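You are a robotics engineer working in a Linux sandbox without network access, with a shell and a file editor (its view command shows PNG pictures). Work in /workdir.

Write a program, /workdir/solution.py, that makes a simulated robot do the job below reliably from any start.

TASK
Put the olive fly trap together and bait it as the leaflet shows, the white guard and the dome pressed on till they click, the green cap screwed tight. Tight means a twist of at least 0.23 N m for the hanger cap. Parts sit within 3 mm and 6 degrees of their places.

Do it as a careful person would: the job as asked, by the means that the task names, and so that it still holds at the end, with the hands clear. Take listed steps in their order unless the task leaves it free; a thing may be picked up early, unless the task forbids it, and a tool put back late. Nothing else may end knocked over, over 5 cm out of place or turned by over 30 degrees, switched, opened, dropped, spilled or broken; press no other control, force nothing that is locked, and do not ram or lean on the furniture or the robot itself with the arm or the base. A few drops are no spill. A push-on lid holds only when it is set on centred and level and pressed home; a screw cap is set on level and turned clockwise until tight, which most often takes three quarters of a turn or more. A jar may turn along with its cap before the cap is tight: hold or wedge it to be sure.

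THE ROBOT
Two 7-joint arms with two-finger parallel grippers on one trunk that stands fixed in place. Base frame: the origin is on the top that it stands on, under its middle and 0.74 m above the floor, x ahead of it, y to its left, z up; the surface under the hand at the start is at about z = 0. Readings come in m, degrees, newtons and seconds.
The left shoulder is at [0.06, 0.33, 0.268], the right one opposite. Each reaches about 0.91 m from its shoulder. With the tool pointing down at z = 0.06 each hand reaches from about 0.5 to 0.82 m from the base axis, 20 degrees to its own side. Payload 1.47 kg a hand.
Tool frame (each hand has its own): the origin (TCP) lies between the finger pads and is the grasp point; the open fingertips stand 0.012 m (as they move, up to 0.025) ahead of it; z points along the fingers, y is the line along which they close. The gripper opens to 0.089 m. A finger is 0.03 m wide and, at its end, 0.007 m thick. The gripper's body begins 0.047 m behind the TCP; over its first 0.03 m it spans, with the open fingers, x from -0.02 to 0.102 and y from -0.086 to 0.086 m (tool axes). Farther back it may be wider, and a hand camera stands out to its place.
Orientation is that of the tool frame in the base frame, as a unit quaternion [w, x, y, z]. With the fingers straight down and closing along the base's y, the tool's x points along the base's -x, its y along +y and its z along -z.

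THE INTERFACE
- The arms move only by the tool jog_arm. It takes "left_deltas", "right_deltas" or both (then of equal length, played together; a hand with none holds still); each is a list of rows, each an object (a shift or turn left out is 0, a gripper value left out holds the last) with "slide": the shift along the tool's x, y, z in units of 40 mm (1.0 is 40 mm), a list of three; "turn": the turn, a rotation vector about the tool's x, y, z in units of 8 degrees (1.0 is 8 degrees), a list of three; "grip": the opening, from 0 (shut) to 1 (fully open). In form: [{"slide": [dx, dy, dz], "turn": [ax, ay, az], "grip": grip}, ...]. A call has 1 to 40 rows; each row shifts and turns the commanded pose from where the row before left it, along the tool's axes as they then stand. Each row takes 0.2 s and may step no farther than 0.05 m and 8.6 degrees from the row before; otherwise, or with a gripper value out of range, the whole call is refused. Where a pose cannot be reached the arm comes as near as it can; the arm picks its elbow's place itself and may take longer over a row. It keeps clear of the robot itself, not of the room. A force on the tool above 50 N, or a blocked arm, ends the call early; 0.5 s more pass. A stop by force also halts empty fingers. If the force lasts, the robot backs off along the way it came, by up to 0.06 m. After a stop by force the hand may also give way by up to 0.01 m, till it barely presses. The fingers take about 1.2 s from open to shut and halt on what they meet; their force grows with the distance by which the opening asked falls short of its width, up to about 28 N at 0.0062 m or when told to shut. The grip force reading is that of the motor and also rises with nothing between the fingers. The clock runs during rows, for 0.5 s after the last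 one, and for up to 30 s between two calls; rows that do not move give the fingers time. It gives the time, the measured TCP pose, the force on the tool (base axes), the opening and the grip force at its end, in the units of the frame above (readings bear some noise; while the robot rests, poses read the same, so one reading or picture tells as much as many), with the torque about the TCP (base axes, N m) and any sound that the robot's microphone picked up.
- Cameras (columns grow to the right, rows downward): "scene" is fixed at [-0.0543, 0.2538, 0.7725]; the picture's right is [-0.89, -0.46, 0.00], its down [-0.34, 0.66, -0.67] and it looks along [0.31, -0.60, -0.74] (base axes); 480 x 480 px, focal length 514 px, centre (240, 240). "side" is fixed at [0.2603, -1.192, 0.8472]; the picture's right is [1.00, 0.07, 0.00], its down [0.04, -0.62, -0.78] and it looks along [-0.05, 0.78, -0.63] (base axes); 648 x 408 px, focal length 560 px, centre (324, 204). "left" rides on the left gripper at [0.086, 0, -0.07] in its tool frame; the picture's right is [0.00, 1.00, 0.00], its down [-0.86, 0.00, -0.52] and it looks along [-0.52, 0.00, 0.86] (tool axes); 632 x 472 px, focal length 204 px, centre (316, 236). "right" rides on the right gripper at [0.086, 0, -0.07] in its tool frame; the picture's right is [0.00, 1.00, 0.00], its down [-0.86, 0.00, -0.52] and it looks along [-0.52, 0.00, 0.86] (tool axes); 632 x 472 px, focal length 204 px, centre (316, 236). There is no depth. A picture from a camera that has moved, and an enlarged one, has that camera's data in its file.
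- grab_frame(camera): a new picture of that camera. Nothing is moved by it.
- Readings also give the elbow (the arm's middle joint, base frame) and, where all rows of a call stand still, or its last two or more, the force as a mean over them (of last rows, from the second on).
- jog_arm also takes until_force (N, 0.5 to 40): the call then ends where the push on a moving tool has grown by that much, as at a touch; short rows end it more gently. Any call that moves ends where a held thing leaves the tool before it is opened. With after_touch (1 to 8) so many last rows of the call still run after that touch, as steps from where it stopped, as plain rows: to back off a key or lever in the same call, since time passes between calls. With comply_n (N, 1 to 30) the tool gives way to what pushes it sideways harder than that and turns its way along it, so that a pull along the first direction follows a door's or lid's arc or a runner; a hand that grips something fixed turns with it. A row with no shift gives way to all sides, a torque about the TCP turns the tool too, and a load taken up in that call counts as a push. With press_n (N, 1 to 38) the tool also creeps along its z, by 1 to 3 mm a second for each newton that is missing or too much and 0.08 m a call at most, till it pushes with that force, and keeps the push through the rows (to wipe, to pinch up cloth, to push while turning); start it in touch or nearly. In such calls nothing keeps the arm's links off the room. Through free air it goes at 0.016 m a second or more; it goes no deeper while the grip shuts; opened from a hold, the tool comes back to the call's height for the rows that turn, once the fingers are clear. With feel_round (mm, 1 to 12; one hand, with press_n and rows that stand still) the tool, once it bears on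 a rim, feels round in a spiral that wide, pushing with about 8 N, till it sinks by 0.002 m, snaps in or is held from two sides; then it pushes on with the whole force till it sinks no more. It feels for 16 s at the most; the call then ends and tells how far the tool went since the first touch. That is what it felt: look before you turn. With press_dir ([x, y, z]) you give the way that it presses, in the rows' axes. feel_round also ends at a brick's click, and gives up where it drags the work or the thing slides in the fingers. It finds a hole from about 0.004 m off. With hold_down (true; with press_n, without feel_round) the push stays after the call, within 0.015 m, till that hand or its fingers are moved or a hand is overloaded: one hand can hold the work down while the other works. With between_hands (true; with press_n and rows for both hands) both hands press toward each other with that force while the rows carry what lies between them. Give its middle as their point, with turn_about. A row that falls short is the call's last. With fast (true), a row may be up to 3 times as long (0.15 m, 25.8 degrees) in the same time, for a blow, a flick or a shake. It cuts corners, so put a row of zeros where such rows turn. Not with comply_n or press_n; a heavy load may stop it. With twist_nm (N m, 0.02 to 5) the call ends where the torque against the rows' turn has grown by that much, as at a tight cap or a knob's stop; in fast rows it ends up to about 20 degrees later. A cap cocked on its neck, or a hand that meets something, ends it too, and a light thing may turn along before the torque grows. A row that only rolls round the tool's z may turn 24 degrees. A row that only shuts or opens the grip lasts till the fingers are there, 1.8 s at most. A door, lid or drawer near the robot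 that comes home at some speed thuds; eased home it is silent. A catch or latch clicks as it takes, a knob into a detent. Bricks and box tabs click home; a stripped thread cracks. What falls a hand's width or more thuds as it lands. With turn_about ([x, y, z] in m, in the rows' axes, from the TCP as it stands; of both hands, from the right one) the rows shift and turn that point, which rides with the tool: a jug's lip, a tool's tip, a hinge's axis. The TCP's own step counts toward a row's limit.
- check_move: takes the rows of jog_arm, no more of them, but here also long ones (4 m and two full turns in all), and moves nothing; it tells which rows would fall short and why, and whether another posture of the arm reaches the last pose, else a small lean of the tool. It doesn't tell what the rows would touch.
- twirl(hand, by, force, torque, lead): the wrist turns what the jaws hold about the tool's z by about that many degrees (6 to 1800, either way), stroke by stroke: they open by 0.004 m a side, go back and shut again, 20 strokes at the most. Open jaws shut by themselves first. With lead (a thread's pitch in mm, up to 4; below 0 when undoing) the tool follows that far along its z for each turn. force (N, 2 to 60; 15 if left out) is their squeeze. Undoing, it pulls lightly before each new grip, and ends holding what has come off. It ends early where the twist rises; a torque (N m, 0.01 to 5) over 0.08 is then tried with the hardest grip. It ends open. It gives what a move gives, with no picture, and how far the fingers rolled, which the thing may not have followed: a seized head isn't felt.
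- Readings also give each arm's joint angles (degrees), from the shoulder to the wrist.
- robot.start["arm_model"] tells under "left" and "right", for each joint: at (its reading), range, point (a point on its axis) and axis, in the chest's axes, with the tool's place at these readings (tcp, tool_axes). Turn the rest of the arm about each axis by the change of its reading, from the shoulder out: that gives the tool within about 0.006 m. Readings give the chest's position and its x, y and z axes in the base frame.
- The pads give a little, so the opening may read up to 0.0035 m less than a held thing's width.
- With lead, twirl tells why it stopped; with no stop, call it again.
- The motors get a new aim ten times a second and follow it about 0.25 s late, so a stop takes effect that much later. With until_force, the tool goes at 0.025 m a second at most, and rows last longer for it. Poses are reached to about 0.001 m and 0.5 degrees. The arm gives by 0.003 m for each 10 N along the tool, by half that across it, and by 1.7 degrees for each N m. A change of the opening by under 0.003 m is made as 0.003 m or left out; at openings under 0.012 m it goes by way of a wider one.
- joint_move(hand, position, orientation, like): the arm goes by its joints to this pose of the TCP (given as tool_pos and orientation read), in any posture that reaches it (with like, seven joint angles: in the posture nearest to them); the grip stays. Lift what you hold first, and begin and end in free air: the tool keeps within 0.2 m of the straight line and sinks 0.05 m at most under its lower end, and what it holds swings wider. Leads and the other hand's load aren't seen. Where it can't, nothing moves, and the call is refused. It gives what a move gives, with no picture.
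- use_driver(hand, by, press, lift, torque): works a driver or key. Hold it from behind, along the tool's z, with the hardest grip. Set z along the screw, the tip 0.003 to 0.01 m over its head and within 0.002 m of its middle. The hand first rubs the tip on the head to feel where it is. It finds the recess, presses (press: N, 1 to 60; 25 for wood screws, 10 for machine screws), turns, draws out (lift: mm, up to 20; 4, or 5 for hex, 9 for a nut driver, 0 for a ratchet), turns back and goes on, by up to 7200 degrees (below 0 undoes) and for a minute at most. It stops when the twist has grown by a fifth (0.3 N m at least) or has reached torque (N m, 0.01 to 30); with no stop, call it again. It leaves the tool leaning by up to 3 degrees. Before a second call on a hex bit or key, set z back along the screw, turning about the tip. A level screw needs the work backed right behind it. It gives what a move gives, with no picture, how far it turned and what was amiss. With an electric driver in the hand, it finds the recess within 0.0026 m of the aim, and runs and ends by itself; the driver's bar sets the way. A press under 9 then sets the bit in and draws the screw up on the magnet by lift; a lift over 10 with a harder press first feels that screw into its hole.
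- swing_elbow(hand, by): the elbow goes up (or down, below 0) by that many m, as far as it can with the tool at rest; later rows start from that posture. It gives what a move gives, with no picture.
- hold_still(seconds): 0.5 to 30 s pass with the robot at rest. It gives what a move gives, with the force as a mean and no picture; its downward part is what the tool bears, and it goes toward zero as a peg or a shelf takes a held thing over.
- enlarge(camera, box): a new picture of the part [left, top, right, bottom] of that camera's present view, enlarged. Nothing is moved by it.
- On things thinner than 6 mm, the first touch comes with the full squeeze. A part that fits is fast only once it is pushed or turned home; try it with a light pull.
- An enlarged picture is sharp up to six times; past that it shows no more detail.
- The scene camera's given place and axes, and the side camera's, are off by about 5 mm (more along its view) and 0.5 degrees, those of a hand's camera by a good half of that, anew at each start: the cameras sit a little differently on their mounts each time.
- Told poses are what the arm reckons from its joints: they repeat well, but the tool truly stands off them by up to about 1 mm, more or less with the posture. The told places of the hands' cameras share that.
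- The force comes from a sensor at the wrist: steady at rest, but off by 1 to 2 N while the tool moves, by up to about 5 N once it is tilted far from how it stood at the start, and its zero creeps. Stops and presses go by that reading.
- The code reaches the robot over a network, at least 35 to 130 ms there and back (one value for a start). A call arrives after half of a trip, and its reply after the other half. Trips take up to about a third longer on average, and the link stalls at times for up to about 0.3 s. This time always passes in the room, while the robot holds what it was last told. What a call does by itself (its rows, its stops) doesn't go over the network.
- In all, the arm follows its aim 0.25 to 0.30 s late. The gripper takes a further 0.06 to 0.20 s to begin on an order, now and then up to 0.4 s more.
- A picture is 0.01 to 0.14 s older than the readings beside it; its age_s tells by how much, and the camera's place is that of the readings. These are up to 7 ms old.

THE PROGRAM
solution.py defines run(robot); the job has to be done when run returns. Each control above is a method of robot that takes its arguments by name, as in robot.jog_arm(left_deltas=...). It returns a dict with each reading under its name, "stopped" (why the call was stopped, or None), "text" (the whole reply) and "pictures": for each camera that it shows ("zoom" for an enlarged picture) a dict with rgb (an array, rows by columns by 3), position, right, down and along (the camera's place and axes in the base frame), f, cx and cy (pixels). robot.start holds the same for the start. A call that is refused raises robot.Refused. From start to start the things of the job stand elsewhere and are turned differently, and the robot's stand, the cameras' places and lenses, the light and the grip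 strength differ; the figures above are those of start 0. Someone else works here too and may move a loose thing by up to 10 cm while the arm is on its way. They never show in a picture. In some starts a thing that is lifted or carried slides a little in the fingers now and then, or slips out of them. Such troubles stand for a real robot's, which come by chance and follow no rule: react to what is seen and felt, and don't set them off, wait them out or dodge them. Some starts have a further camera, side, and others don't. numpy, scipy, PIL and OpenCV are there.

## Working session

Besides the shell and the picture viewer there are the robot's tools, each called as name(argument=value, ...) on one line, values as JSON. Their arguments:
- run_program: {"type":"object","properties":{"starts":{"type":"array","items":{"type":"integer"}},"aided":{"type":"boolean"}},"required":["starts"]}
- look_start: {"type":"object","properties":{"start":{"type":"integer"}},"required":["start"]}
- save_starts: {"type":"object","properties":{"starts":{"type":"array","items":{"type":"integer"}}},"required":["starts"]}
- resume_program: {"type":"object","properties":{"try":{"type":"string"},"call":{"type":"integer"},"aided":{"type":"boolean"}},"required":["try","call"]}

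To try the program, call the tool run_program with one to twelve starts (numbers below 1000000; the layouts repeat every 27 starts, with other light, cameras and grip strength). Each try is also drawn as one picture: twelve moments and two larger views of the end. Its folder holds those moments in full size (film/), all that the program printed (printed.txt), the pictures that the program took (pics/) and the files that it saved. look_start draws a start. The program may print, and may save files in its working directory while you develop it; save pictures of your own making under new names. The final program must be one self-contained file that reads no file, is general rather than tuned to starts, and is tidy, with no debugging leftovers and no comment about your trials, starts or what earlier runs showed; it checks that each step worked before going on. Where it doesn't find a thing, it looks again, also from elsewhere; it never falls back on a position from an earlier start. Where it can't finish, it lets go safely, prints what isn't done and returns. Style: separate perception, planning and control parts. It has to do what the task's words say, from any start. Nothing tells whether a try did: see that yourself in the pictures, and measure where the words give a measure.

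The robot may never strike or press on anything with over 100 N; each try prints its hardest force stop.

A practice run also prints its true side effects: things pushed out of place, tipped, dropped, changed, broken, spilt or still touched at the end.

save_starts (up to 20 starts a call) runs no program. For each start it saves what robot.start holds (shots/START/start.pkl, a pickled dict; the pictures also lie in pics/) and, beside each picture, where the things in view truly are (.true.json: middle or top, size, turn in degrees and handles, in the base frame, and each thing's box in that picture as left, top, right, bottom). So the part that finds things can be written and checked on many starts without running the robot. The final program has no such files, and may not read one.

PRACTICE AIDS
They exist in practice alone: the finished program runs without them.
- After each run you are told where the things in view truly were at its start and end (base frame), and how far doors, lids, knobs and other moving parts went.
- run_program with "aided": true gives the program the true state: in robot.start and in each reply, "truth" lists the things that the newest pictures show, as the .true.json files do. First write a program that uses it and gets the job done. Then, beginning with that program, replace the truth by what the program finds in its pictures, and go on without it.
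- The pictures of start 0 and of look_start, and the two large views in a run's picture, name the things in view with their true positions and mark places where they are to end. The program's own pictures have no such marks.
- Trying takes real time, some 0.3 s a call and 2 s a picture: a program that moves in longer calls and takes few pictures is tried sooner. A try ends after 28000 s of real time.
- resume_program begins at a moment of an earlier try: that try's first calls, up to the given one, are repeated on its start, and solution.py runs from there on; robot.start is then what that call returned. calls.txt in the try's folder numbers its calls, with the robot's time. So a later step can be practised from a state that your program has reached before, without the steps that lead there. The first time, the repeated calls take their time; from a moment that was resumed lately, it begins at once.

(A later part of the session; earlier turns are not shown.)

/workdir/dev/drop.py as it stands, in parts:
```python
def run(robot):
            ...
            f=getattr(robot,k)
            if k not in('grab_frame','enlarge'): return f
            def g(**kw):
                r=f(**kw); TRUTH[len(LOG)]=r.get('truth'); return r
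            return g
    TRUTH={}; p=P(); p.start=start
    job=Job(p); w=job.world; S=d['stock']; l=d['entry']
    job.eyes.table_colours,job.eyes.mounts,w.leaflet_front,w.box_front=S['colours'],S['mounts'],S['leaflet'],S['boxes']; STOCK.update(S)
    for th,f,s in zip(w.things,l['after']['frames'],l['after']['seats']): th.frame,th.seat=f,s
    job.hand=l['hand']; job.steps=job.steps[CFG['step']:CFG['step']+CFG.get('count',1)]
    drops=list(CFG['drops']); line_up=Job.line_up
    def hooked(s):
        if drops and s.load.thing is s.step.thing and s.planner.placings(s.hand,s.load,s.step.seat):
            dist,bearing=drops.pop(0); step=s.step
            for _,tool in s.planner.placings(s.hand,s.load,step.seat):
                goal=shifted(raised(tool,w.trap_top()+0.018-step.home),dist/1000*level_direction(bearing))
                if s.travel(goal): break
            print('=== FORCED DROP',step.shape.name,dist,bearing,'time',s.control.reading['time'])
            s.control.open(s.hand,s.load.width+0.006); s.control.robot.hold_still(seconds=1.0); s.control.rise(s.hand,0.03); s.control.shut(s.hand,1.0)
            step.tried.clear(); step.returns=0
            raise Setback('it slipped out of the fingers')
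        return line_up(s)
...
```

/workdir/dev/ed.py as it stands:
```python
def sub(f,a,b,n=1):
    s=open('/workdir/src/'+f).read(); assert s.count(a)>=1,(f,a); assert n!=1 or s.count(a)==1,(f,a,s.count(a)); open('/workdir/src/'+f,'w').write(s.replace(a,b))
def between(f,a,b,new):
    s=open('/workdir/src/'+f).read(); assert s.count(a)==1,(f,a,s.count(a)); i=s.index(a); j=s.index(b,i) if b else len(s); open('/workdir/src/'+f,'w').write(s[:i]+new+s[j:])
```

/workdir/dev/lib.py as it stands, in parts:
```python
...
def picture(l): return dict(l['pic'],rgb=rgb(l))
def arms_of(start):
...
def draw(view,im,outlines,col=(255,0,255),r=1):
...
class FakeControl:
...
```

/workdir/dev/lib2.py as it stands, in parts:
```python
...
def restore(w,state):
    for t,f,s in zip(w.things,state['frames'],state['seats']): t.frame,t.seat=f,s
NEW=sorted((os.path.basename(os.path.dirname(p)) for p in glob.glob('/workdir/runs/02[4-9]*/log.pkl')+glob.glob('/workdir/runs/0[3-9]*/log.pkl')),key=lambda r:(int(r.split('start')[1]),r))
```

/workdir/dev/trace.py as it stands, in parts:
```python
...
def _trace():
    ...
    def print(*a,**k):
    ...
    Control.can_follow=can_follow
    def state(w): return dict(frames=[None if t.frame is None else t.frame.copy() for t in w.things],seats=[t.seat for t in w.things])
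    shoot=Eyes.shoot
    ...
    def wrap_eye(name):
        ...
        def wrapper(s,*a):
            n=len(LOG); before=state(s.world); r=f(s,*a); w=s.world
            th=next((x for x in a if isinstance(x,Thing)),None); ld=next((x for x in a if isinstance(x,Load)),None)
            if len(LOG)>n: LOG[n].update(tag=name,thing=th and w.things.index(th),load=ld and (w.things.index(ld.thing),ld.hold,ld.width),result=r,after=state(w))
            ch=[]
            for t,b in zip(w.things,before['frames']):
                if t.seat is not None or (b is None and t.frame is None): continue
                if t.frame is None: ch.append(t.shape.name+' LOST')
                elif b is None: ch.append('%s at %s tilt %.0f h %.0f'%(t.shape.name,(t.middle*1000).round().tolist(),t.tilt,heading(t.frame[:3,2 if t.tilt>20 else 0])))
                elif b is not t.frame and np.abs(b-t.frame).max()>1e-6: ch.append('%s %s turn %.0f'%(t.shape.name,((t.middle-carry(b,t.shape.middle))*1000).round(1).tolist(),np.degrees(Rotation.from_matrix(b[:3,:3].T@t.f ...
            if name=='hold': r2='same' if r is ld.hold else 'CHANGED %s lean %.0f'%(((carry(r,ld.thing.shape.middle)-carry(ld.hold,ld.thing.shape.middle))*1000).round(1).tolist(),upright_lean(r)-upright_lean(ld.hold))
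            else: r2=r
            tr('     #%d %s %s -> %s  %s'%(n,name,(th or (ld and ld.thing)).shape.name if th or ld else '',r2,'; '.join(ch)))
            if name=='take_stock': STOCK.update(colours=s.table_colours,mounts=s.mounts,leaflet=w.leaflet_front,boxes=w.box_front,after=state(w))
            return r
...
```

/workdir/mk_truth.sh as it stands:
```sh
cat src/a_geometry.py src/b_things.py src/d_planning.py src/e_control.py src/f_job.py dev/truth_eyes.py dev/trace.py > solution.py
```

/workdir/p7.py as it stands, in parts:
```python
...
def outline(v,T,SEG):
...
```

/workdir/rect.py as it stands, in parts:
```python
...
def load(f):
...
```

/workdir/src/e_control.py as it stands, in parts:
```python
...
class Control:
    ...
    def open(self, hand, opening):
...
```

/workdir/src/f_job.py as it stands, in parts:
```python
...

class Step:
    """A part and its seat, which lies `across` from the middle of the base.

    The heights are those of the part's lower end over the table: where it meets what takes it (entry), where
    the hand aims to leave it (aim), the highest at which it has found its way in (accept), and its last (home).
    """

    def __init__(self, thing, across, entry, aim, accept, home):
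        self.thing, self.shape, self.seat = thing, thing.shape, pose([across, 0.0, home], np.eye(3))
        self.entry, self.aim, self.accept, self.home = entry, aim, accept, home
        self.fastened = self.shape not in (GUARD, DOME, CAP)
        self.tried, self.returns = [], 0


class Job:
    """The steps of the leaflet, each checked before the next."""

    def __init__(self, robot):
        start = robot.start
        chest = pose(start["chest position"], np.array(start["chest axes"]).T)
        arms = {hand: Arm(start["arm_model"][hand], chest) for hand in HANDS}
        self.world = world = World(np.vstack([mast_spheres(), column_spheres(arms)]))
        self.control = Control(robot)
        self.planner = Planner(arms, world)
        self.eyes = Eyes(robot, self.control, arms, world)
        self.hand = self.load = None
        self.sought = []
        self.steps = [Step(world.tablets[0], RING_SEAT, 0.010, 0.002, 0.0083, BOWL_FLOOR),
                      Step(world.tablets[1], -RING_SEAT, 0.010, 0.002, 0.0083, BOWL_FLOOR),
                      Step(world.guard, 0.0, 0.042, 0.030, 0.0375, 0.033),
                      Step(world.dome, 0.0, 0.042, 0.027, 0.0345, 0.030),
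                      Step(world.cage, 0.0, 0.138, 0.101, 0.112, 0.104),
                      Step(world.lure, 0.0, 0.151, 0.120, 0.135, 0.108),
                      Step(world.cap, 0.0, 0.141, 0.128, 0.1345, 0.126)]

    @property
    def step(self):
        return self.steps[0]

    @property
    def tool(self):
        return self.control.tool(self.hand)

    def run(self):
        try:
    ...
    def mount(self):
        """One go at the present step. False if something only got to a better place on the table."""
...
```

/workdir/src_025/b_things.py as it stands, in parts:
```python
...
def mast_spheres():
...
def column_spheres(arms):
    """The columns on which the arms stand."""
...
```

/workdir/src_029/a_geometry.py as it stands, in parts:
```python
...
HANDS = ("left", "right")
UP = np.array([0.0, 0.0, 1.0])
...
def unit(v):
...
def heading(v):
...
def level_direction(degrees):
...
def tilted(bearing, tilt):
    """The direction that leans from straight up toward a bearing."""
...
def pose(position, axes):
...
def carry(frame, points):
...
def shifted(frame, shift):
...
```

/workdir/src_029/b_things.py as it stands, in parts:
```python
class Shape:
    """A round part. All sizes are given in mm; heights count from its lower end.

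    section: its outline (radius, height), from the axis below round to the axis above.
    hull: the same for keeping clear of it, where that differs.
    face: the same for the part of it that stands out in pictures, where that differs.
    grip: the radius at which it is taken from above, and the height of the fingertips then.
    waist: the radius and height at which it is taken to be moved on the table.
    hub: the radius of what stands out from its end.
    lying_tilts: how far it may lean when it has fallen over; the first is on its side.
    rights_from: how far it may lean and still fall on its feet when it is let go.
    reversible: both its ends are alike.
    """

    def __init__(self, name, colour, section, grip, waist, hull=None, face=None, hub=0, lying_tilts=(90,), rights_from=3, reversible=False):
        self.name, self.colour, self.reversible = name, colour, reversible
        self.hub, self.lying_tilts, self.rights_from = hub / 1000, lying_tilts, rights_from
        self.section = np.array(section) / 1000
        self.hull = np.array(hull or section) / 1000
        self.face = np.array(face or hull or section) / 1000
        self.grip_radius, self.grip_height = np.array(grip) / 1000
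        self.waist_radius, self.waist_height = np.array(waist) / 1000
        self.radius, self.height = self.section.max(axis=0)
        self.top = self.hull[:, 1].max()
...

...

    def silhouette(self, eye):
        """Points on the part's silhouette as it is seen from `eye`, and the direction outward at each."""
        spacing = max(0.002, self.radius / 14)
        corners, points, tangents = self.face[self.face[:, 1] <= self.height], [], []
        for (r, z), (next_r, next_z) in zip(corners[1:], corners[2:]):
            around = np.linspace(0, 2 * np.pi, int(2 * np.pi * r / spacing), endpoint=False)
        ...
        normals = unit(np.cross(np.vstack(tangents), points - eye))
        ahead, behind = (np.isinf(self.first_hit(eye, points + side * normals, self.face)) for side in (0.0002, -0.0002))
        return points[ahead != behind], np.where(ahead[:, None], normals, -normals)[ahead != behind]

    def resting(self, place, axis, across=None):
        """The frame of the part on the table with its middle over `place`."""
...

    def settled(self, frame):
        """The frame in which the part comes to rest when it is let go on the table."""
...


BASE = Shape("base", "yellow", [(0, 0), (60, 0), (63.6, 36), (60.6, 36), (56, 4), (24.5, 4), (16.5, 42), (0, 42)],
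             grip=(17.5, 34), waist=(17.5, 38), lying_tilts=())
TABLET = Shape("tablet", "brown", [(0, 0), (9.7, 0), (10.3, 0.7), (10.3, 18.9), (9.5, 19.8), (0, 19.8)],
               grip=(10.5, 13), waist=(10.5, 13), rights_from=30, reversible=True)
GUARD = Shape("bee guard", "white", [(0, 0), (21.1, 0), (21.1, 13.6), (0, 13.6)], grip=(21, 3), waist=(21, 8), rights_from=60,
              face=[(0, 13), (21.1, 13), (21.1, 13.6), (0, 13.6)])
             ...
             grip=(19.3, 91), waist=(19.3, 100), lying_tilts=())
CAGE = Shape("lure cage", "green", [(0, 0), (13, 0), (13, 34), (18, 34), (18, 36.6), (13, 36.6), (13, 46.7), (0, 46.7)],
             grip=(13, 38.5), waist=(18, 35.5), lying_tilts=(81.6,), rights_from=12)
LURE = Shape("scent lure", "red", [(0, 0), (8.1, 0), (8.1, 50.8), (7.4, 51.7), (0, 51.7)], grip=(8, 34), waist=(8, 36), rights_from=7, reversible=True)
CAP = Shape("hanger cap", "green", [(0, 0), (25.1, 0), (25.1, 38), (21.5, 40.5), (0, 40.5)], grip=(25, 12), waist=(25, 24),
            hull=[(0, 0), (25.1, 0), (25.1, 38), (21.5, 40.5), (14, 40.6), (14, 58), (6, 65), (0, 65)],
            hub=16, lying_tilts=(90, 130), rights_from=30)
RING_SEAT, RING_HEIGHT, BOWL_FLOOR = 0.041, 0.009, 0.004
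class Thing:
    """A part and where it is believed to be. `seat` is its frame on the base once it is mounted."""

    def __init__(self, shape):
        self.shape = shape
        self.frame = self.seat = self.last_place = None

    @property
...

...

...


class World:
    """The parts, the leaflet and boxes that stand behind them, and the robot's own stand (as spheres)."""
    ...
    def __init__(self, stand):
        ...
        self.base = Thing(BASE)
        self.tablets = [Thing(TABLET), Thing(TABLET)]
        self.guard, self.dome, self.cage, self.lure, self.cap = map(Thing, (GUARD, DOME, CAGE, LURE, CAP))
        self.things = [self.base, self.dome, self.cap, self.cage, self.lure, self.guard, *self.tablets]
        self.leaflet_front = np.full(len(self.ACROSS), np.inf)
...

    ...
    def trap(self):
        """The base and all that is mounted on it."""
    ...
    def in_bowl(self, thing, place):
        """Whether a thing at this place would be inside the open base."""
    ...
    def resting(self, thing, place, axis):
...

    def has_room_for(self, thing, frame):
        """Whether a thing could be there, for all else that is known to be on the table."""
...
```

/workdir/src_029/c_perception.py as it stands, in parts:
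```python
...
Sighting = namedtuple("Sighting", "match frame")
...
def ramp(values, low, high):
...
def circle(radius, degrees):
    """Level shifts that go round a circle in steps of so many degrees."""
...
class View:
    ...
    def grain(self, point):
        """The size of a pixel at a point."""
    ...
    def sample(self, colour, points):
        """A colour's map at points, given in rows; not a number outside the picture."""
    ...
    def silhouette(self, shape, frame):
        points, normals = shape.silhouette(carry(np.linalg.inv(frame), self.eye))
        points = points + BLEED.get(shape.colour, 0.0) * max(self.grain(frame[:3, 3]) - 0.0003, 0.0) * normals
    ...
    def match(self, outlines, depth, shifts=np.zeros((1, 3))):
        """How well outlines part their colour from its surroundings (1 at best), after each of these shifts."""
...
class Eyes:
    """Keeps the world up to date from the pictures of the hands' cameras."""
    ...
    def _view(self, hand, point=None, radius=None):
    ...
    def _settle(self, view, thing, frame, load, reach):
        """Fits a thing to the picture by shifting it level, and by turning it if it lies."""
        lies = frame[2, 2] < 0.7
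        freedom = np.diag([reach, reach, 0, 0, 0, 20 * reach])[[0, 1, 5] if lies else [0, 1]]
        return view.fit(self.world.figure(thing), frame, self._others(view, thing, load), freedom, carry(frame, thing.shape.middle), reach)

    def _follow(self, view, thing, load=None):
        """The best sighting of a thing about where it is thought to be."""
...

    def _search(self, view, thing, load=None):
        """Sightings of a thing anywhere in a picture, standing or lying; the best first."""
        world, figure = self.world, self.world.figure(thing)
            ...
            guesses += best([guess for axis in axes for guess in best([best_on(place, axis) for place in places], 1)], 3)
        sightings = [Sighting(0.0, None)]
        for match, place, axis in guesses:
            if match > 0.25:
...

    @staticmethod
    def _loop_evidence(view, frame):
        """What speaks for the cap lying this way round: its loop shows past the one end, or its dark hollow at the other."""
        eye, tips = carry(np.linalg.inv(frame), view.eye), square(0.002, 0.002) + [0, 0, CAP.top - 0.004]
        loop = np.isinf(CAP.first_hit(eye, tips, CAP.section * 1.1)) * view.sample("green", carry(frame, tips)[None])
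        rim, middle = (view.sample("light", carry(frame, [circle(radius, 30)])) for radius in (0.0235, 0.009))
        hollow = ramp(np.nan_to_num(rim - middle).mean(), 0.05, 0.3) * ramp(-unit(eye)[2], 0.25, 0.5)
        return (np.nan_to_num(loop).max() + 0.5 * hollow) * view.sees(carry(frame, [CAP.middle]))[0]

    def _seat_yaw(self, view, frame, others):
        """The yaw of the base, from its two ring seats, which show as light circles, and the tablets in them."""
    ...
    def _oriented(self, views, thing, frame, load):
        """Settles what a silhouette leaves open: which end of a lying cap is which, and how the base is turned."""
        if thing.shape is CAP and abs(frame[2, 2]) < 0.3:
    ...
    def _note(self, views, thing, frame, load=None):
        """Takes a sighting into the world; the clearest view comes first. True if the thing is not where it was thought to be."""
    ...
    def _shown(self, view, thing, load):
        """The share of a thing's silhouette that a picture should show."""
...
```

View /workdir/v/a.png

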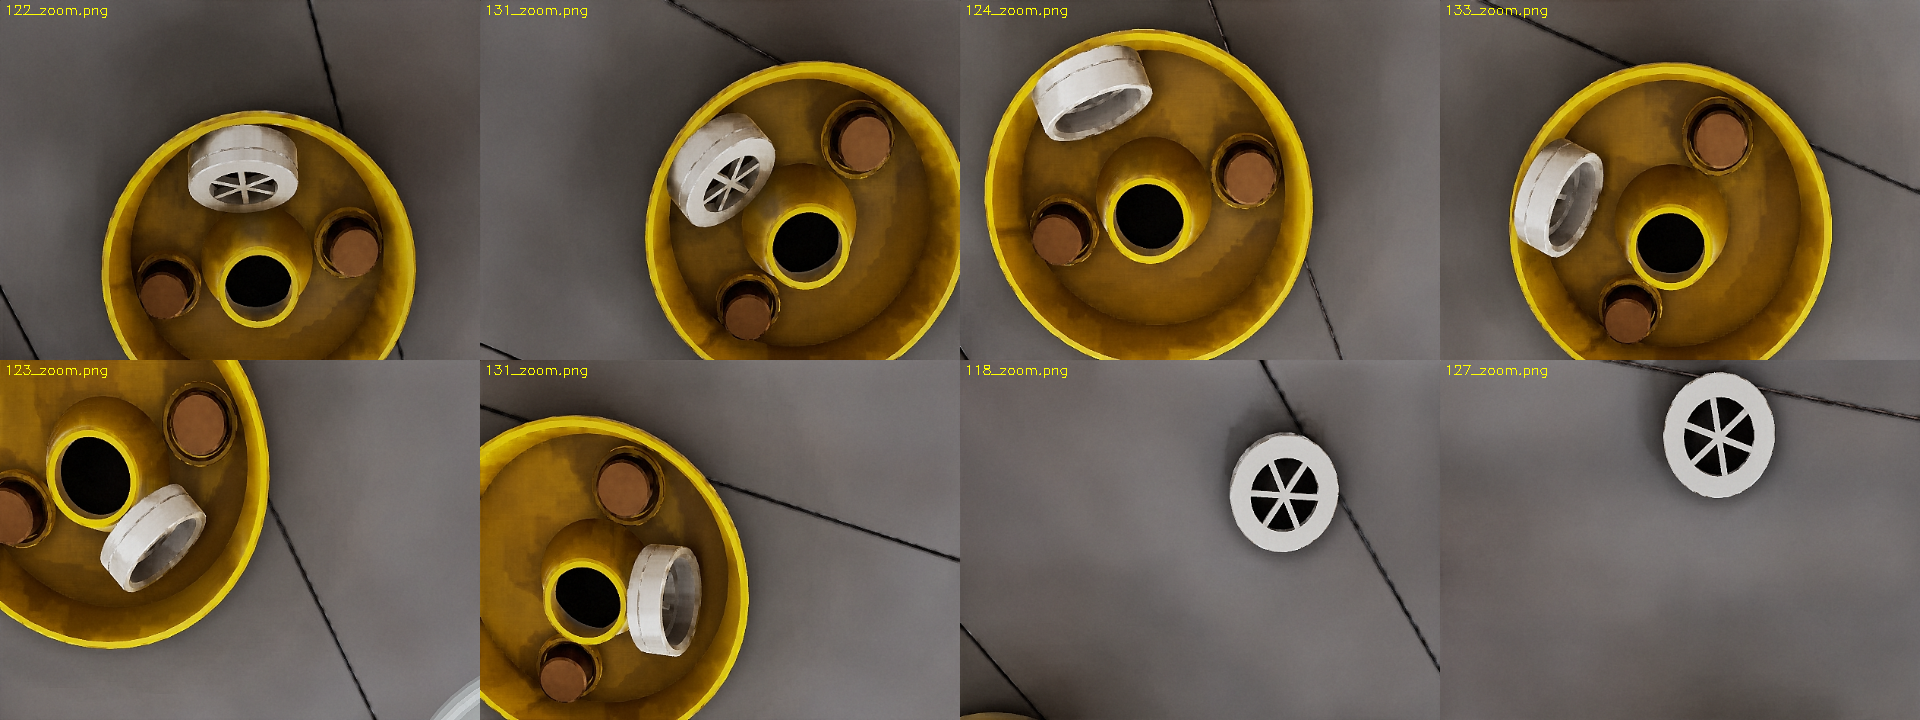

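```bash
cd /workdir && python - <<'E'
exec(open('dev/ed.py').read())
f='b_things.py'
sub(f,'''    face: the same for the part of it that stands out in pictures, where that differs.
''','''    face: the same for the part of it that stands out in pictures while it stands, where that differs.
''')
sub(f,'''    reversible: both its ends are alike.
    """

    def __init__(self, name, colour, section, grip, waist, hull=None, face=None, hub=0, lying_tilts=(90,), rights_from=3, reversible=False):
        self.name, self.colour, self.reversible = name, colour, reversible
        self.hub, self.lying_tilts, self.rights_from = hub / 1000, lying_tilts, rights_from
''','''    perches: how it may lie when it has fallen onto the base: its distance from the middle, and its tilt outward.
    reversible: both its ends are alike.
    """

    def __init__(self, name, colour, section, grip, waist, hull=None, face=None, hub=0, lying_tilts=(90,),
                 rights_from=3, perches=(), reversible=False):
        self.name, self.colour, self.reversible = name, colour, reversible
        self.hub, self.lying_tilts, self.rights_from = hub / 1000, lying_tilts, rights_from
        self.perches = [(distance / 1000, tilt) for distance, tilt in perches]
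''')
sub(f,'''        self.face = np.array(face or hull or section) / 1000
''','''        self.face = np.array(face) / 1000 if face else None
''')
sub(f,'''    def silhouette(self, eye):
        """Points on the part's silhouette as it is seen from `eye`, and the direction outward at each."""
        spacing = max(0.002, self.radius / 14)
        corners, points, tangents = self.face[self.face[:, 1] <= self.height], [], []
''','''    def outline_shown(self, frame):
        if self.face is None or abs(frame[2, 2]) < 0.97:
            return self.hull
        return self.face if frame[2, 2] > 0 else self.face[::-1] * [1, -1] + [0, self.height]

    def silhouette(self, eye, outline):
        """Points on the part's silhouette as it is seen from `eye`, and the direction outward at each."""
        spacing = max(0.002, self.radius / 14)
        corners, points, tangents = outline[outline[:, 1] <= self.height], [], []
''')
sub(f,"points + side * normals, self.face))","points + side * normals, outline))")
sub(f,'''    def settled(self, frame):''','''    def turned_over(self, frame):
        return frame @ pose(self.height * UP, np.diag([1.0, -1.0, -1.0]))

    def settled(self, frame):''')
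between(f,'GUARD = Shape(','CAGE = Shape(','''GUARD = Shape("bee guard", "white", [(0, 0), (21.1, 0), (21.1, 13.6), (0, 13.6)], grip=(21, 3), waist=(21, 7),
              face=[(0, 13), (21.1, 13), (21.1, 13.6), (0, 13.6)], rights_from=60,
              perches=product((30, 36, 42, 47), (-70, -50, -25, 25, 50, 70, 90)))
DOME = Shape("dome", "white", [(0, 0), (67.3, 0), (67.3, 8.5), (63.3, 11), (56.3, 61.4), (47.4, 74.3), (19.3, 89), (19.3, 107.5), (0, 107.5)],
             grip=(19.3, 91), waist=(19.3, 100), lying_tilts=(),
             perches=[(distance, 30 - distance / 10) for distance in range(34, 150, 8)])
''')
sub(f,'''    """A part and where it is believed to be. `seat` is its frame on the base once it is mounted."""

    def __init__(self, shape):
        self.shape = shape
        self.frame = self.seat = self.last_place = None
''','''    """A part and where it is believed to be. Its seat lies `across` from the middle of the base, at some height."""

    def __init__(self, shape, across=0.0, height=0.0):
        self.shape, self.seat = shape, pose([across, 0.0, height], np.eye(3))
        self.frame = self.last_place = None
        self.mounted = False
''')
sub(f,'''        self.tablets = [Thing(TABLET), Thing(TABLET)]
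        self.guard, self.dome, self.cage, self.lure, self.cap = map(Thing, (GUARD, DOME, CAGE, LURE, CAP))
''','''        self.tablets = [Thing(TABLET, RING_SEAT, BOWL_FLOOR), Thing(TABLET, -RING_SEAT, BOWL_FLOOR)]
        self.guard, self.dome = Thing(GUARD, height=0.033), Thing(DOME, height=0.030)
        self.cage, self.lure, self.cap = Thing(CAGE, height=0.104), Thing(LURE, height=0.108), Thing(CAP, height=0.126)
''')
E
grep -n "seat\b" src/*.py | grep -v '"""' | cut -c1-190
```

```text
src/b_things.py:124:        self.shape, self.seat = shape, pose([across, 0.0, height], np.eye(3))
src/b_things.py:167:        return [self.base] + [thing for thing in self.things if thing.seat is not None]
src/b_things.py:170:        return [thing for thing in self.things if thing.seat is None]
src/b_things.py:174:        gaps = {other: other.distance(thing.middle[None], 0.2)[0] for other in self.known([thing]) if other.seat is None}
src/b_things.py:178:        return max([BASE.top] + [thing.seat[2, 3] + thing.shape.top for thing in self.trap()[1:]])
src/b_things.py:184:            mounted.frame = None if frame is None else frame @ mounted.seat
src/b_things.py:186:    def mount(self, thing, seat):
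src/b_things.py:187:        thing.seat, thing.frame = seat, self.base.frame @ seat
src/b_things.py:195:        return [(thing.shape, np.eye(4))] + [(part.shape, part.seat) for part in self.trap()[1:] if thing is self.base]
src/b_things.py:199:        return (thing.shape.radius < 0.03 and self.base.frame is not None and self.dome.seat is None
src/b_things.py:215:            if part.seat is not None:
src/b_things.py:216:                return part.shape, part.seat[2, 3]
src/c_perception.py:203:    return [(shape, frame @ seat) for shape, seat in figure]
src/c_perception.py:344:        shape, seat = max(figure, key=lambda part: part[0].radius)
src/c_perception.py:350:            matches = view.match([view.silhouette(shape, frame @ seat)], max(pitch, 1.5 * view.grain(tile)), shifts)
src/c_perception.py:356:        tiles = self._tiles(view, thing, shape, seat[2, 3], 14 * pitch)
src/c_perception.py:392:        rough = rings + 0.005 * np.cos(np.radians(yaws - before)) + (0.05 * tablets if self.world.tablets[0].seat is not None else 0)
src/c_perception.py:403:        if thing is self.world.base and self.world.tablets[1].seat is None:
src/d_planning.py:212:    def _seating_cost(self, hand, load, seat):
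src/d_planning.py:213:        return min((cost for cost, _ in self.placings(hand, load, seat)), default=np.inf)
src/d_planning.py:215:    def seating_costs(self, thing, seat):
src/d_planning.py:217:        return {hand: min(self._seating_cost(hand, load, seat) for load in self._seating_loads(thing)) for hand in HANDS}
src/d_planning.py:219:    def seating_grasps(self, thing, seat):
src/d_planning.py:225:        extra = {hand: np.repeat([self._seating_cost(hand, load, seat) for load in loads], len(YAWS)) for hand in HANDS}
src/d_planning.py:299:    def placings(self, hand, load, seat):
src/d_planning.py:303:        origin = (self.world.base.frame @ seat)[:3, 3]
src/f_job.py:21:        self.thing, self.shape, self.seat = thing, thing.shape, pose([across, 0.0, home], np.eye(3))
src/f_job.py:82:        if step.thing.seat is not None:
src/f_job.py:176:                if self.load and self.load.thing.seat is not None:
src/f_job.py:250:            self.world.mount(step.thing, step.seat)
src/f_job.py:259:        cost = max(min(self.planner.seating_costs(step.thing, step.seat).values()) for step in self.steps[:1 + bare])
src/f_job.py:286:            yield from ranked([grasp for grasp in planner.seating_grasps(thing, step.seat) if grasp.cost < 3.0 + len(step.tried)], 12)
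src/f_job.py:328:        if load.thing.seat is not None:
src/f_job.py:341:            takers = [hand for hand, cost in self.planner.seating_costs(step.thing, step.seat).items() if cost < 3]
src/f_job.py:383:            placings = [tool for _, tool in planner.placings(hand, self.load, step.seat)[:8]]
src/f_job.py:393:                tool = min((tool for _, tool in planner.placings(hand, self.load, step.seat)),
src/f_job.py:432:        costs = self.planner.seating_costs(step.thing, step.seat)
src/f_job.py:443:            step.thing.seat, step.fastened = None, step.shape not in (GUARD, DOME, CAP)
```

```bash
cd /workdir && python - <<'E'
import re
exec(open('dev/ed.py').read())
for f in ('b_things','c_perception','d_planning','f_job'):
    p=f'src/{f}.py'; s=open(p).read()
    s=s.replace('.seat is not None','.mounted')
    s=re.sub(r'([\w.\[\]]+)\.seat is None',r'not \1.mounted',s)
    s=s.replace(', step.seat)',')')
    open(p,'w').write(s)
f='d_planning.py'
sub(f,'load, seat)','load)',2); sub(f,'thing, seat)','thing)',2); sub(f,'self.world.base.frame @ seat)','self.world.base.frame @ load.thing.seat)')
f='b_things.py'
sub(f,'''    def mount(self, thing, seat):
        thing.seat, thing.frame = seat, self.base.frame @ seat
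''','''    def mount(self, thing):
        thing.mounted, thing.frame = True, self.base.frame @ thing.seat
''')
sub(f,'''    def has_room_for(self''','''    def perches(self, thing):
        """The frames in which a loose part may be after it has fallen onto the trap; its own seat is one of them."""
        if thing.mounted or thing.last_place is None or thing.shape in (BASE, TABLET):
            return []
        centre = (self.base.last_place if self.base.frame is None else self.base.middle) * [1, 1, 0]
        floor = BOWL_FLOOR * (thing.shape.radius < BASE.radius)
        return [shifted(thing.seat, centre + 0.002 * UP)] + [
            shifted(thing.shape.resting(centre + distance * level_direction(bearing), tilted(bearing, tilt)), floor * UP)
            for distance, tilt in thing.shape.perches for bearing in range(0, 360, 8)]

    def is_perched(self, thing, frame):
        """Whether a loose part in this frame would rest on the trap, where it may lie at any height and tilt."""
        if thing.mounted or thing.shape in (BASE, TABLET):
            return False
        return frame[2, 3] > (0.001 if thing.shape is DOME else 0.07) or self.in_bowl(thing, carry(frame, thing.shape.middle))

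    def lies_in_seat(self, thing):
        """Whether a loose part has dropped into its seat by itself."""
        if thing.frame is None or self.base.frame is None or not self.is_perched(thing, thing.frame):
            return False
        return np.linalg.norm((thing.frame - self.base.frame @ thing.seat)[:3, 3]) < 0.007 and thing.tilt < 8

    def has_room_for(self''')
f='f_job.py'
between(f,'class Step:','class Job:','''class Step:
    """The mounting of one part.

    The heights are those of the part's lower end over the table: where it meets what takes it (entry), where
    the hand aims to leave it (aim), the highest at which it has found its way in (accept), and its last (home).
    """

    def __init__(self, thing, entry, aim, accept):
        self.thing, self.shape = thing, thing.shape
        self.entry, self.aim, self.accept, self.home = entry, aim, accept, thing.seat[2, 3]
        self.fastened = self.shape not in (GUARD, DOME, CAP)
        self.tried, self.returns = [], 0


''')
between(f,'        self.steps = [Step','    @property\n    def step','''        self.steps = [*(Step(tablet, entry=0.010, aim=0.002, accept=0.0083) for tablet in world.tablets),
                      Step(world.guard, entry=0.042, aim=0.030, accept=0.0375),
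                      Step(world.dome, entry=0.042, aim=0.027, accept=0.0345),
                      Step(world.cage, entry=0.138, aim=0.101, accept=0.112),
                      Step(world.lure, entry=0.151, aim=0.120, accept=0.135),
                      Step(world.cap, entry=0.141, aim=0.128, accept=0.1345)]

''')
sub(f,'step.thing.seat, step.fastened = None,','step.thing.mounted, step.fastened = False,')
f='c_perception.py'
sub(f,'shape.silhouette(carry(np.linalg.inv(frame), self.eye))','shape.silhouette(carry(np.linalg.inv(frame), self.eye), shape.outline_shown(frame))')
sub(f,'''        """Fits a thing to the picture by shifting it level, and by turning it if it lies."""
        lies = frame[2, 2] < 0.7
        freedom = np.diag([reach, reach, 0, 0, 0, 20 * reach])[[0, 1, 5] if lies else [0, 1]]
''','''        """Fits a thing to the picture: by shifting it level if it stands, by turning it too if it lies, and freely if it is perched."""
        ways = range(6) if self.world.is_perched(thing, frame) else (0, 1, 5) if frame[2, 2] < 0.7 else (0, 1)
        freedom = reach * np.diag([1, 1, 1, 20, 20, 20])[list(ways)]
''')
sub(f,'''    def _search(self, view, thing, load=None):
        """Sightings of a thing anywhere in a picture, standing or lying; the best first."""''','''    def _search_trap(self, view, thing, load):
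        """Sightings of a thing that has fallen onto the trap."""
        frames, reach = self.world.perches(thing), 0.002 + 0.08 * thing.shape.radius
        matches = [view.match([view.silhouette(thing.shape, frame)], reach)[0] for frame in frames]
        return [self._settle(view, thing, self._settle(view, thing, frames[i], load, 2 * reach).frame, load, reach)
                for i in np.argsort(matches)[-6:] if matches[i] > 0.25]

    def _search(self, view, thing, load=None):
        """Sightings of a thing anywhere in a picture: standing, lying or perched; the best first."""''')
sub(f,'''        sightings = [Sighting(0.0, None)]
''','''        sightings = [Sighting(0.0, None)] + [Sighting(match - 0.04, frame) for match, frame in self._search_trap(view, thing, load)]
''')
sub(f,'''    def _seat_yaw(self''','''    @staticmethod
    def _window_evidence(view, frame):
        """What speaks for the guard being this way up: the window in its top shows dark, as it must where that faces the camera."""
        top, window = (view.sample("white", carry(frame, [circle(radius, 10) + (GUARD.height - 0.001) * UP])) for radius in (0.015, 0.011))
        facing = ramp(unit(view.eye - frame[:3, 3]) @ frame[:3, 2], 0.1, 0.4)
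        sharpness = 1 - ramp(view.grain(frame[:3, 3]), 0.0005, 0.0008)
        return 3 * sharpness * (np.clip(np.nan_to_num(top - window), -1, 1).mean() - 0.3 * facing)

    def _seat_yaw(self''')
between(f,'        """Settles what a silhouette leaves open','        if thing is self.world.base and not self.world.tablets[1]','''        """Settles what a silhouette leaves open: which end of the guard or a lying cap is which, and how the base is turned."""
        if thing.shape is GUARD or thing.shape is CAP and abs(frame[2, 2]) < 0.3:
            evidence, flipped = self._loop_evidence if thing.shape is CAP else self._window_evidence, thing.shape.turned_over(frame)
            known = 0.0 if thing.frame is None else 0.6 * frame[:3, 2] @ thing.frame[:3, 2]
            return flipped if sum(evidence(view, flipped) - evidence(view, frame) for view in views) > known else frame
''')
E
sed -i 's/seats=\[t.seat for t in w.things\]/seats=[t.seat if t.mounted else None for t in w.things]/; s/if t.seat is not None or/if t.mounted or/' dev/trace.py
sed -i 's/t.frame,t.seat=f,s/t.frame,t.mounted=f,s is not None/' dev/lib2.py
sed -i 's/th.frame,th.seat=f,s/th.frame,th.mounted=f,s is not None/; s/,s.step.seat)/)/; s/,step.seat)/)/' dev/drop.py
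grep -n "seat" dev/sim.py s1.py s4.py | cut -c1-200
cat > u1.py <<'E'
exec(open('/workdir/dev/lib2.py').read())
ims=[]
for run in sys.argv[1:]:
    d=load(run); arms=arms_of(d['start']); c=FakeControl(); c.l=d['log'][0]; w=World(np.vstack([mast_spheres(),column_spheres(arms)]))
    class R(FakeRobot):
        def __init__(s,c,d): s.c=c; s.start={'pictures':{h:picture(d['log'][0]) for h in HANDS}}
    e=Eyes(R(c,d),c,arms,w); S=d['stock']; e.table_colours,e.mounts,w.leaflet_front,w.box_front=S['colours'],S['mounts'],S['leaflet'],S['boxes']
    for i,l in list(enumerate(d['log']))[-6:]:
        c.l=l; restore(w,l); th=next(t for t in w.things if t.frame is None); th.last_place=w.base.middle
        tr=[x for x in d['truth'][len(d['log'])-1] if th.shape.name in x['name']][0]
        v=e._view(l['hand']); t=time.time(); s=e._search(v,th); t=time.time()-t
        if s[0].frame is None: print(run,i,'none'); continue
        ev=(e._window_evidence(v,s[0].frame),e._window_evidence(v,GUARD.turned_over(s[0].frame)))
        e._note([v],th,s[0].frame)
        print(run,i,'%.1fs'%t,np.round([x.match for x in s[:4]],2),'err',((th.middle-tr['centre'])*1000).round(1),'tilt %.0f/%d h %.0f'%(th.tilt,tr['tilt'],heading(th.frame[:3,2])),np.round(ev,2),'base shown %.2f match %.2f'%(e._shown(v,w.base,None),e._follow(v,w.base).match))
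        if i%2==0: ims.append(draw(v,rgb(l).copy(),[v.silhouette(th.shape,th.frame)],r=2))
ims=[cv2.resize(i,(400,300)) for i in ims]
while len(ims)%3: ims.append(ims[0]*0)
cv2.imwrite('v/a.png',np.vstack([np.hstack(ims[i:i+3]) for i in range(0,len(ims),3)])[...,::-1])
E
python u1.py 03{2,3,4,5,6,7,8}_start32
```

```text
dev/sim.py:43:    for _ in range(upto): st=j.steps.pop(0); w.mount(st.thing,st.seat)
s4.py:8:    for _ in range(K): st=j.steps.pop(0); w.mount(st.thing,st.seat)
032_start32 3 1.4s [0.96 0.96 0.96 0.96] err [-0.1 -0.6  0.4] tilt 25/25 h -152 [-0.  0.] base shown 0.46 match 0.80
032_start32 4 1.3s [0.96 0.96 0.96 0.96] err [ 0.1 -0.4 -0.3] tilt 25/25 h -153 [-0.51  0.01] base shown 0.46 match 0.87
032_start32 5 1.5s [0.96 0.96 0.96 0.96] err [ 0.  -0.3 -0.2] tilt 25/25 h -152 [-0.  0.] base shown 0.47 match 0.65
032_start32 6 1.4s [0.96 0.96 0.96 0.96] err [ 0.1 -0.1 -0.5] tilt 26/25 h -153 [-0.51  0.05] base shown 0.47 match 0.69
032_start32 7 1.5s [0.96 0.96 0.96 0.96] err [-0.7 -1.   0.3] tilt 25/25 h -153 [-0.  0.] base shown 0.46 match 0.75
032_start32 8 1.3s [0.96 0.96 0.96 0.96] err [-0.4 -0.9 -0.5] tilt 25/25 h -153 [-0.5   0.11] base shown 0.47 match 0.87
033_start32 3 1.6s [0.96 0.96 0.96 0.96] err [-0.1 -0.2  1.6] tilt 24/26 h -42 [-0. -0.] base shown 0.45 match 0.76
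033_start32 4 1.3s [0.96 0.96 0.96 0.96] err [0.1 0.1 0.1] tilt 24/26 h -42 [-0.6  -0.14] base shown 0.46 match 0.86
033_start32 5 1.6s [0.96 0.96 0.96 0.96] err [0.7 0.7 1.6] tilt 24/26 h -40 [-0. -0.] base shown 0.46 match 0.59
033_start32 6 1.5s [0.96 0.96 0.96 0.96] err [ 0.6  0.3 -0. ] tilt 25/26 h -41 [-0.5  -0.17] base shown 0.46 match 0.83
033_start32 7 1.8s [0.96 0.96 0.96 0.96] err [ 0.3 -0.4  0.6] tilt 25/26 h -41 [-0. -0.] base shown 0.45 match 0.60
033_start32 8 1.5s [0.96 0.96 0.96 0.96] err [ 0.3 -0.5 -0. ] tilt 25/26 h -41 [-0.49 -0.04] base shown 0.45 match 0.86
034_start32 3 1.8s [0.96 0.96 0.96 0.96] err [ 0.1 -1.   0.5] tilt 23/24 h -60 [0. 0.] base shown 0.45 match 0.70
034_start32 4 1.5s [0.96 0.96 0.96 0.96] err [ 0.  -0.7 -0.8] tilt 23/24 h -60 [-0.06  0.35] base shown 0.46 match 0.76
034_start32 5 1.9s [0.96 0.96 0.96 0.96] err [ 0.2 -0.9  0. ] tilt 23/24 h -61 [-0.  0.] base shown 0.45 match 0.72
034_start32 6 1.5s [0.96 0.96 0.96 0.96] err [ 0.2 -0.5 -0.5] tilt 23/24 h -60 [-0.23  0.07] base shown 0.45 match 0.86
034_start32 7 1.7s [0.96 0.96 0.96 0.96] err [-0.1 -1.2  0.1] tilt 23/24 h -59 [-0. -0.] base shown 0.45 match 0.58
034_start32 8 1.4s [0.96 0.96 0.96 0.96] err [-0.2 -1.  -1. ] tilt 23/24 h -59 [-0.3  -0.17] base shown 0.45 match 0.66
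035_start32 3 1.6s [0.84 0.82 0.82 0.81] err [-0.1 -1.3 -6.8] tilt 51/53 h -107 [ 0. -0.] base shown 1.00 match 0.51
035_start32 4 1.3s [0.75 0.69 0.67 0.65] err [ -1.5  -5.2 -16.5] tilt 176/53 h 135 [-0.89  0.51] base shown 1.00 match 0.67
035_start32 5 1.6s [0.84 0.8  0.78 0.78] err [  0.8  -2.4 -11.4] tilt 11/53 h -114 [-0. -0.] base shown 1.00 match 0.46
035_start32 6 1.1s [0.77 0.63 0.56 0.54] err [  0.9  -3.8 -13.4] tilt 171/53 h 101 [-0.77 -0.36] base shown 1.00 match 0.60
035_start32 7 1.5s [0.9  0.89 0.86 0.81] err [ -1.9  -1.9 -10.8] tilt 46/53 h -110 [ 0. -0.] base shown 1.00 match 0.49
035_start32 8 1.3s [0.74 0.68 0.68 0.66] err [ -2.9  -3.6 -13.8] tilt 177/53 h 113 [-0.59  0.35] base shown 1.00 match 0.65
036_start32 3 1.5s [0.8  0.8  0.8  0.78] err [ 0.4  3.6 -2.5] tilt 95/111 h 83 [-0.  0.] base shown 1.00 match 0.58
036_start32 4 1.2s [0.86 0.81 0.8  0.8 ] err [-1.  -0.9 -6.9] tilt 68/111 h -90 [ 0.64 -0.28] base shown 1.00 match 0.70
036_start32 5 1.5s [0.72 0.68 0.68 0.67] err [ 0.3 -1.1 -4.5] tilt 67/111 h -89 [ 0. -0.] base shown 1.00 match 0.62
036_start32 6 1.3s [0.84 0.82 0.82 0.82] err [-0.4 -0.5 -7.1] tilt 105/111 h -92 [-1.18  0.6 ] base shown 1.00 match 0.62
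036_start32 7 1.6s [0.67 0.67 0.65 0.65] err [-216.7 -400.   -19.2] tilt 0/111 h 0 [-0.  0.] base shown 1.00 match 0.61
036_start32 8 1.4s [0.77 0.77 0.75 0.74] err [-0.7 -0.2 -3.2] tilt 68/111 h -91 [-0.2  -1.11] base shown 1.00 match 0.63
037_start32 3 1.7s [0.73 0.72 0.69 0.69] err [-0.5 -0.1 -1.6] tilt 69/111 h -75 [ 0. -0.] base shown 1.00 match 0.59
037_start32 4 1.4s [0.87 0.85 0.84 0.82] err [-2.3 -1.2 -9.1] tilt 68/111 h -73 [ 0.   -0.07] base shown 1.00 match 0.47
037_start32 5 1.6s [0.75 0.72 0.71 0.71] err [-0.1  0.6 -1.5] tilt 98/111 h -79 [ 0. -0.] base shown 1.00 match 0.73
037_start32 6 1.3s [0.76 0.76 0.72 0.71] err [ 0.3  0.3 -0.3] tilt 72/111 h -75 [ 0.62 -0.4 ] base shown 1.00 match 0.72
037_start32 7 1.7s [0.78 0.78 0.69 0.68] err [-225.5 -322.   -19.2] tilt 0/111 h 0 [-0. -0.] base shown 1.00 match 0.65
037_start32 8 1.4s [0.66 0.66 0.63 0.62] err [-0.7  0.2 -2.1] tilt 70/111 h -74 [-0.55 -1.27] base shown 1.00 match 0.64
038_start32 3 1.6s [1.   1.   0.58 0.58] err [ 0.2 -0.2 -0.2] tilt 0/0 h 0 [0. 0.] base shown 1.00 match 0.59
038_start32 4 1.2s [1.   1.   0.28 0.28] err [ 0.2 -0.1 -0.2] tilt 180/0 h 0 [1.6  1.79] base shown 0.00 match 0.00
038_start32 5 1.5s [1.   1.   0.62 0.62] err [ 0.2  0.  -0.2] tilt 0/0 h 0 [0. 0.] base shown 1.00 match 0.63
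038_start32 6 1.2s [1.   1.   0.28 0.28] err [ 0.3 -0.2 -0.2] tilt 0/0 h 0 [1.61 1.4 ] base shown 0.00 match 0.00
038_start32 7 1.8s [1.   1.   0.88 0.56] err [ 0.2  0.2 -0.2] tilt 0/0 h 0 [0. 0.] base shown 0.82 match 0.56
038_start32 8 1.2s [1.   1.   0.33 0.33] err [ 0.1  0.1 -0.2] tilt 180/0 h 0 [1.61 2.44] base shown 0.00 match 0.00
```

```bash
cd /workdir && sed -i 's/w.mount(st.thing,st.seat)/w.mount(st.thing)/' dev/sim.py s4.py && python u1.py 03{5,6,7,8}_start32 >/dev/null
```

```text
(no output)
```

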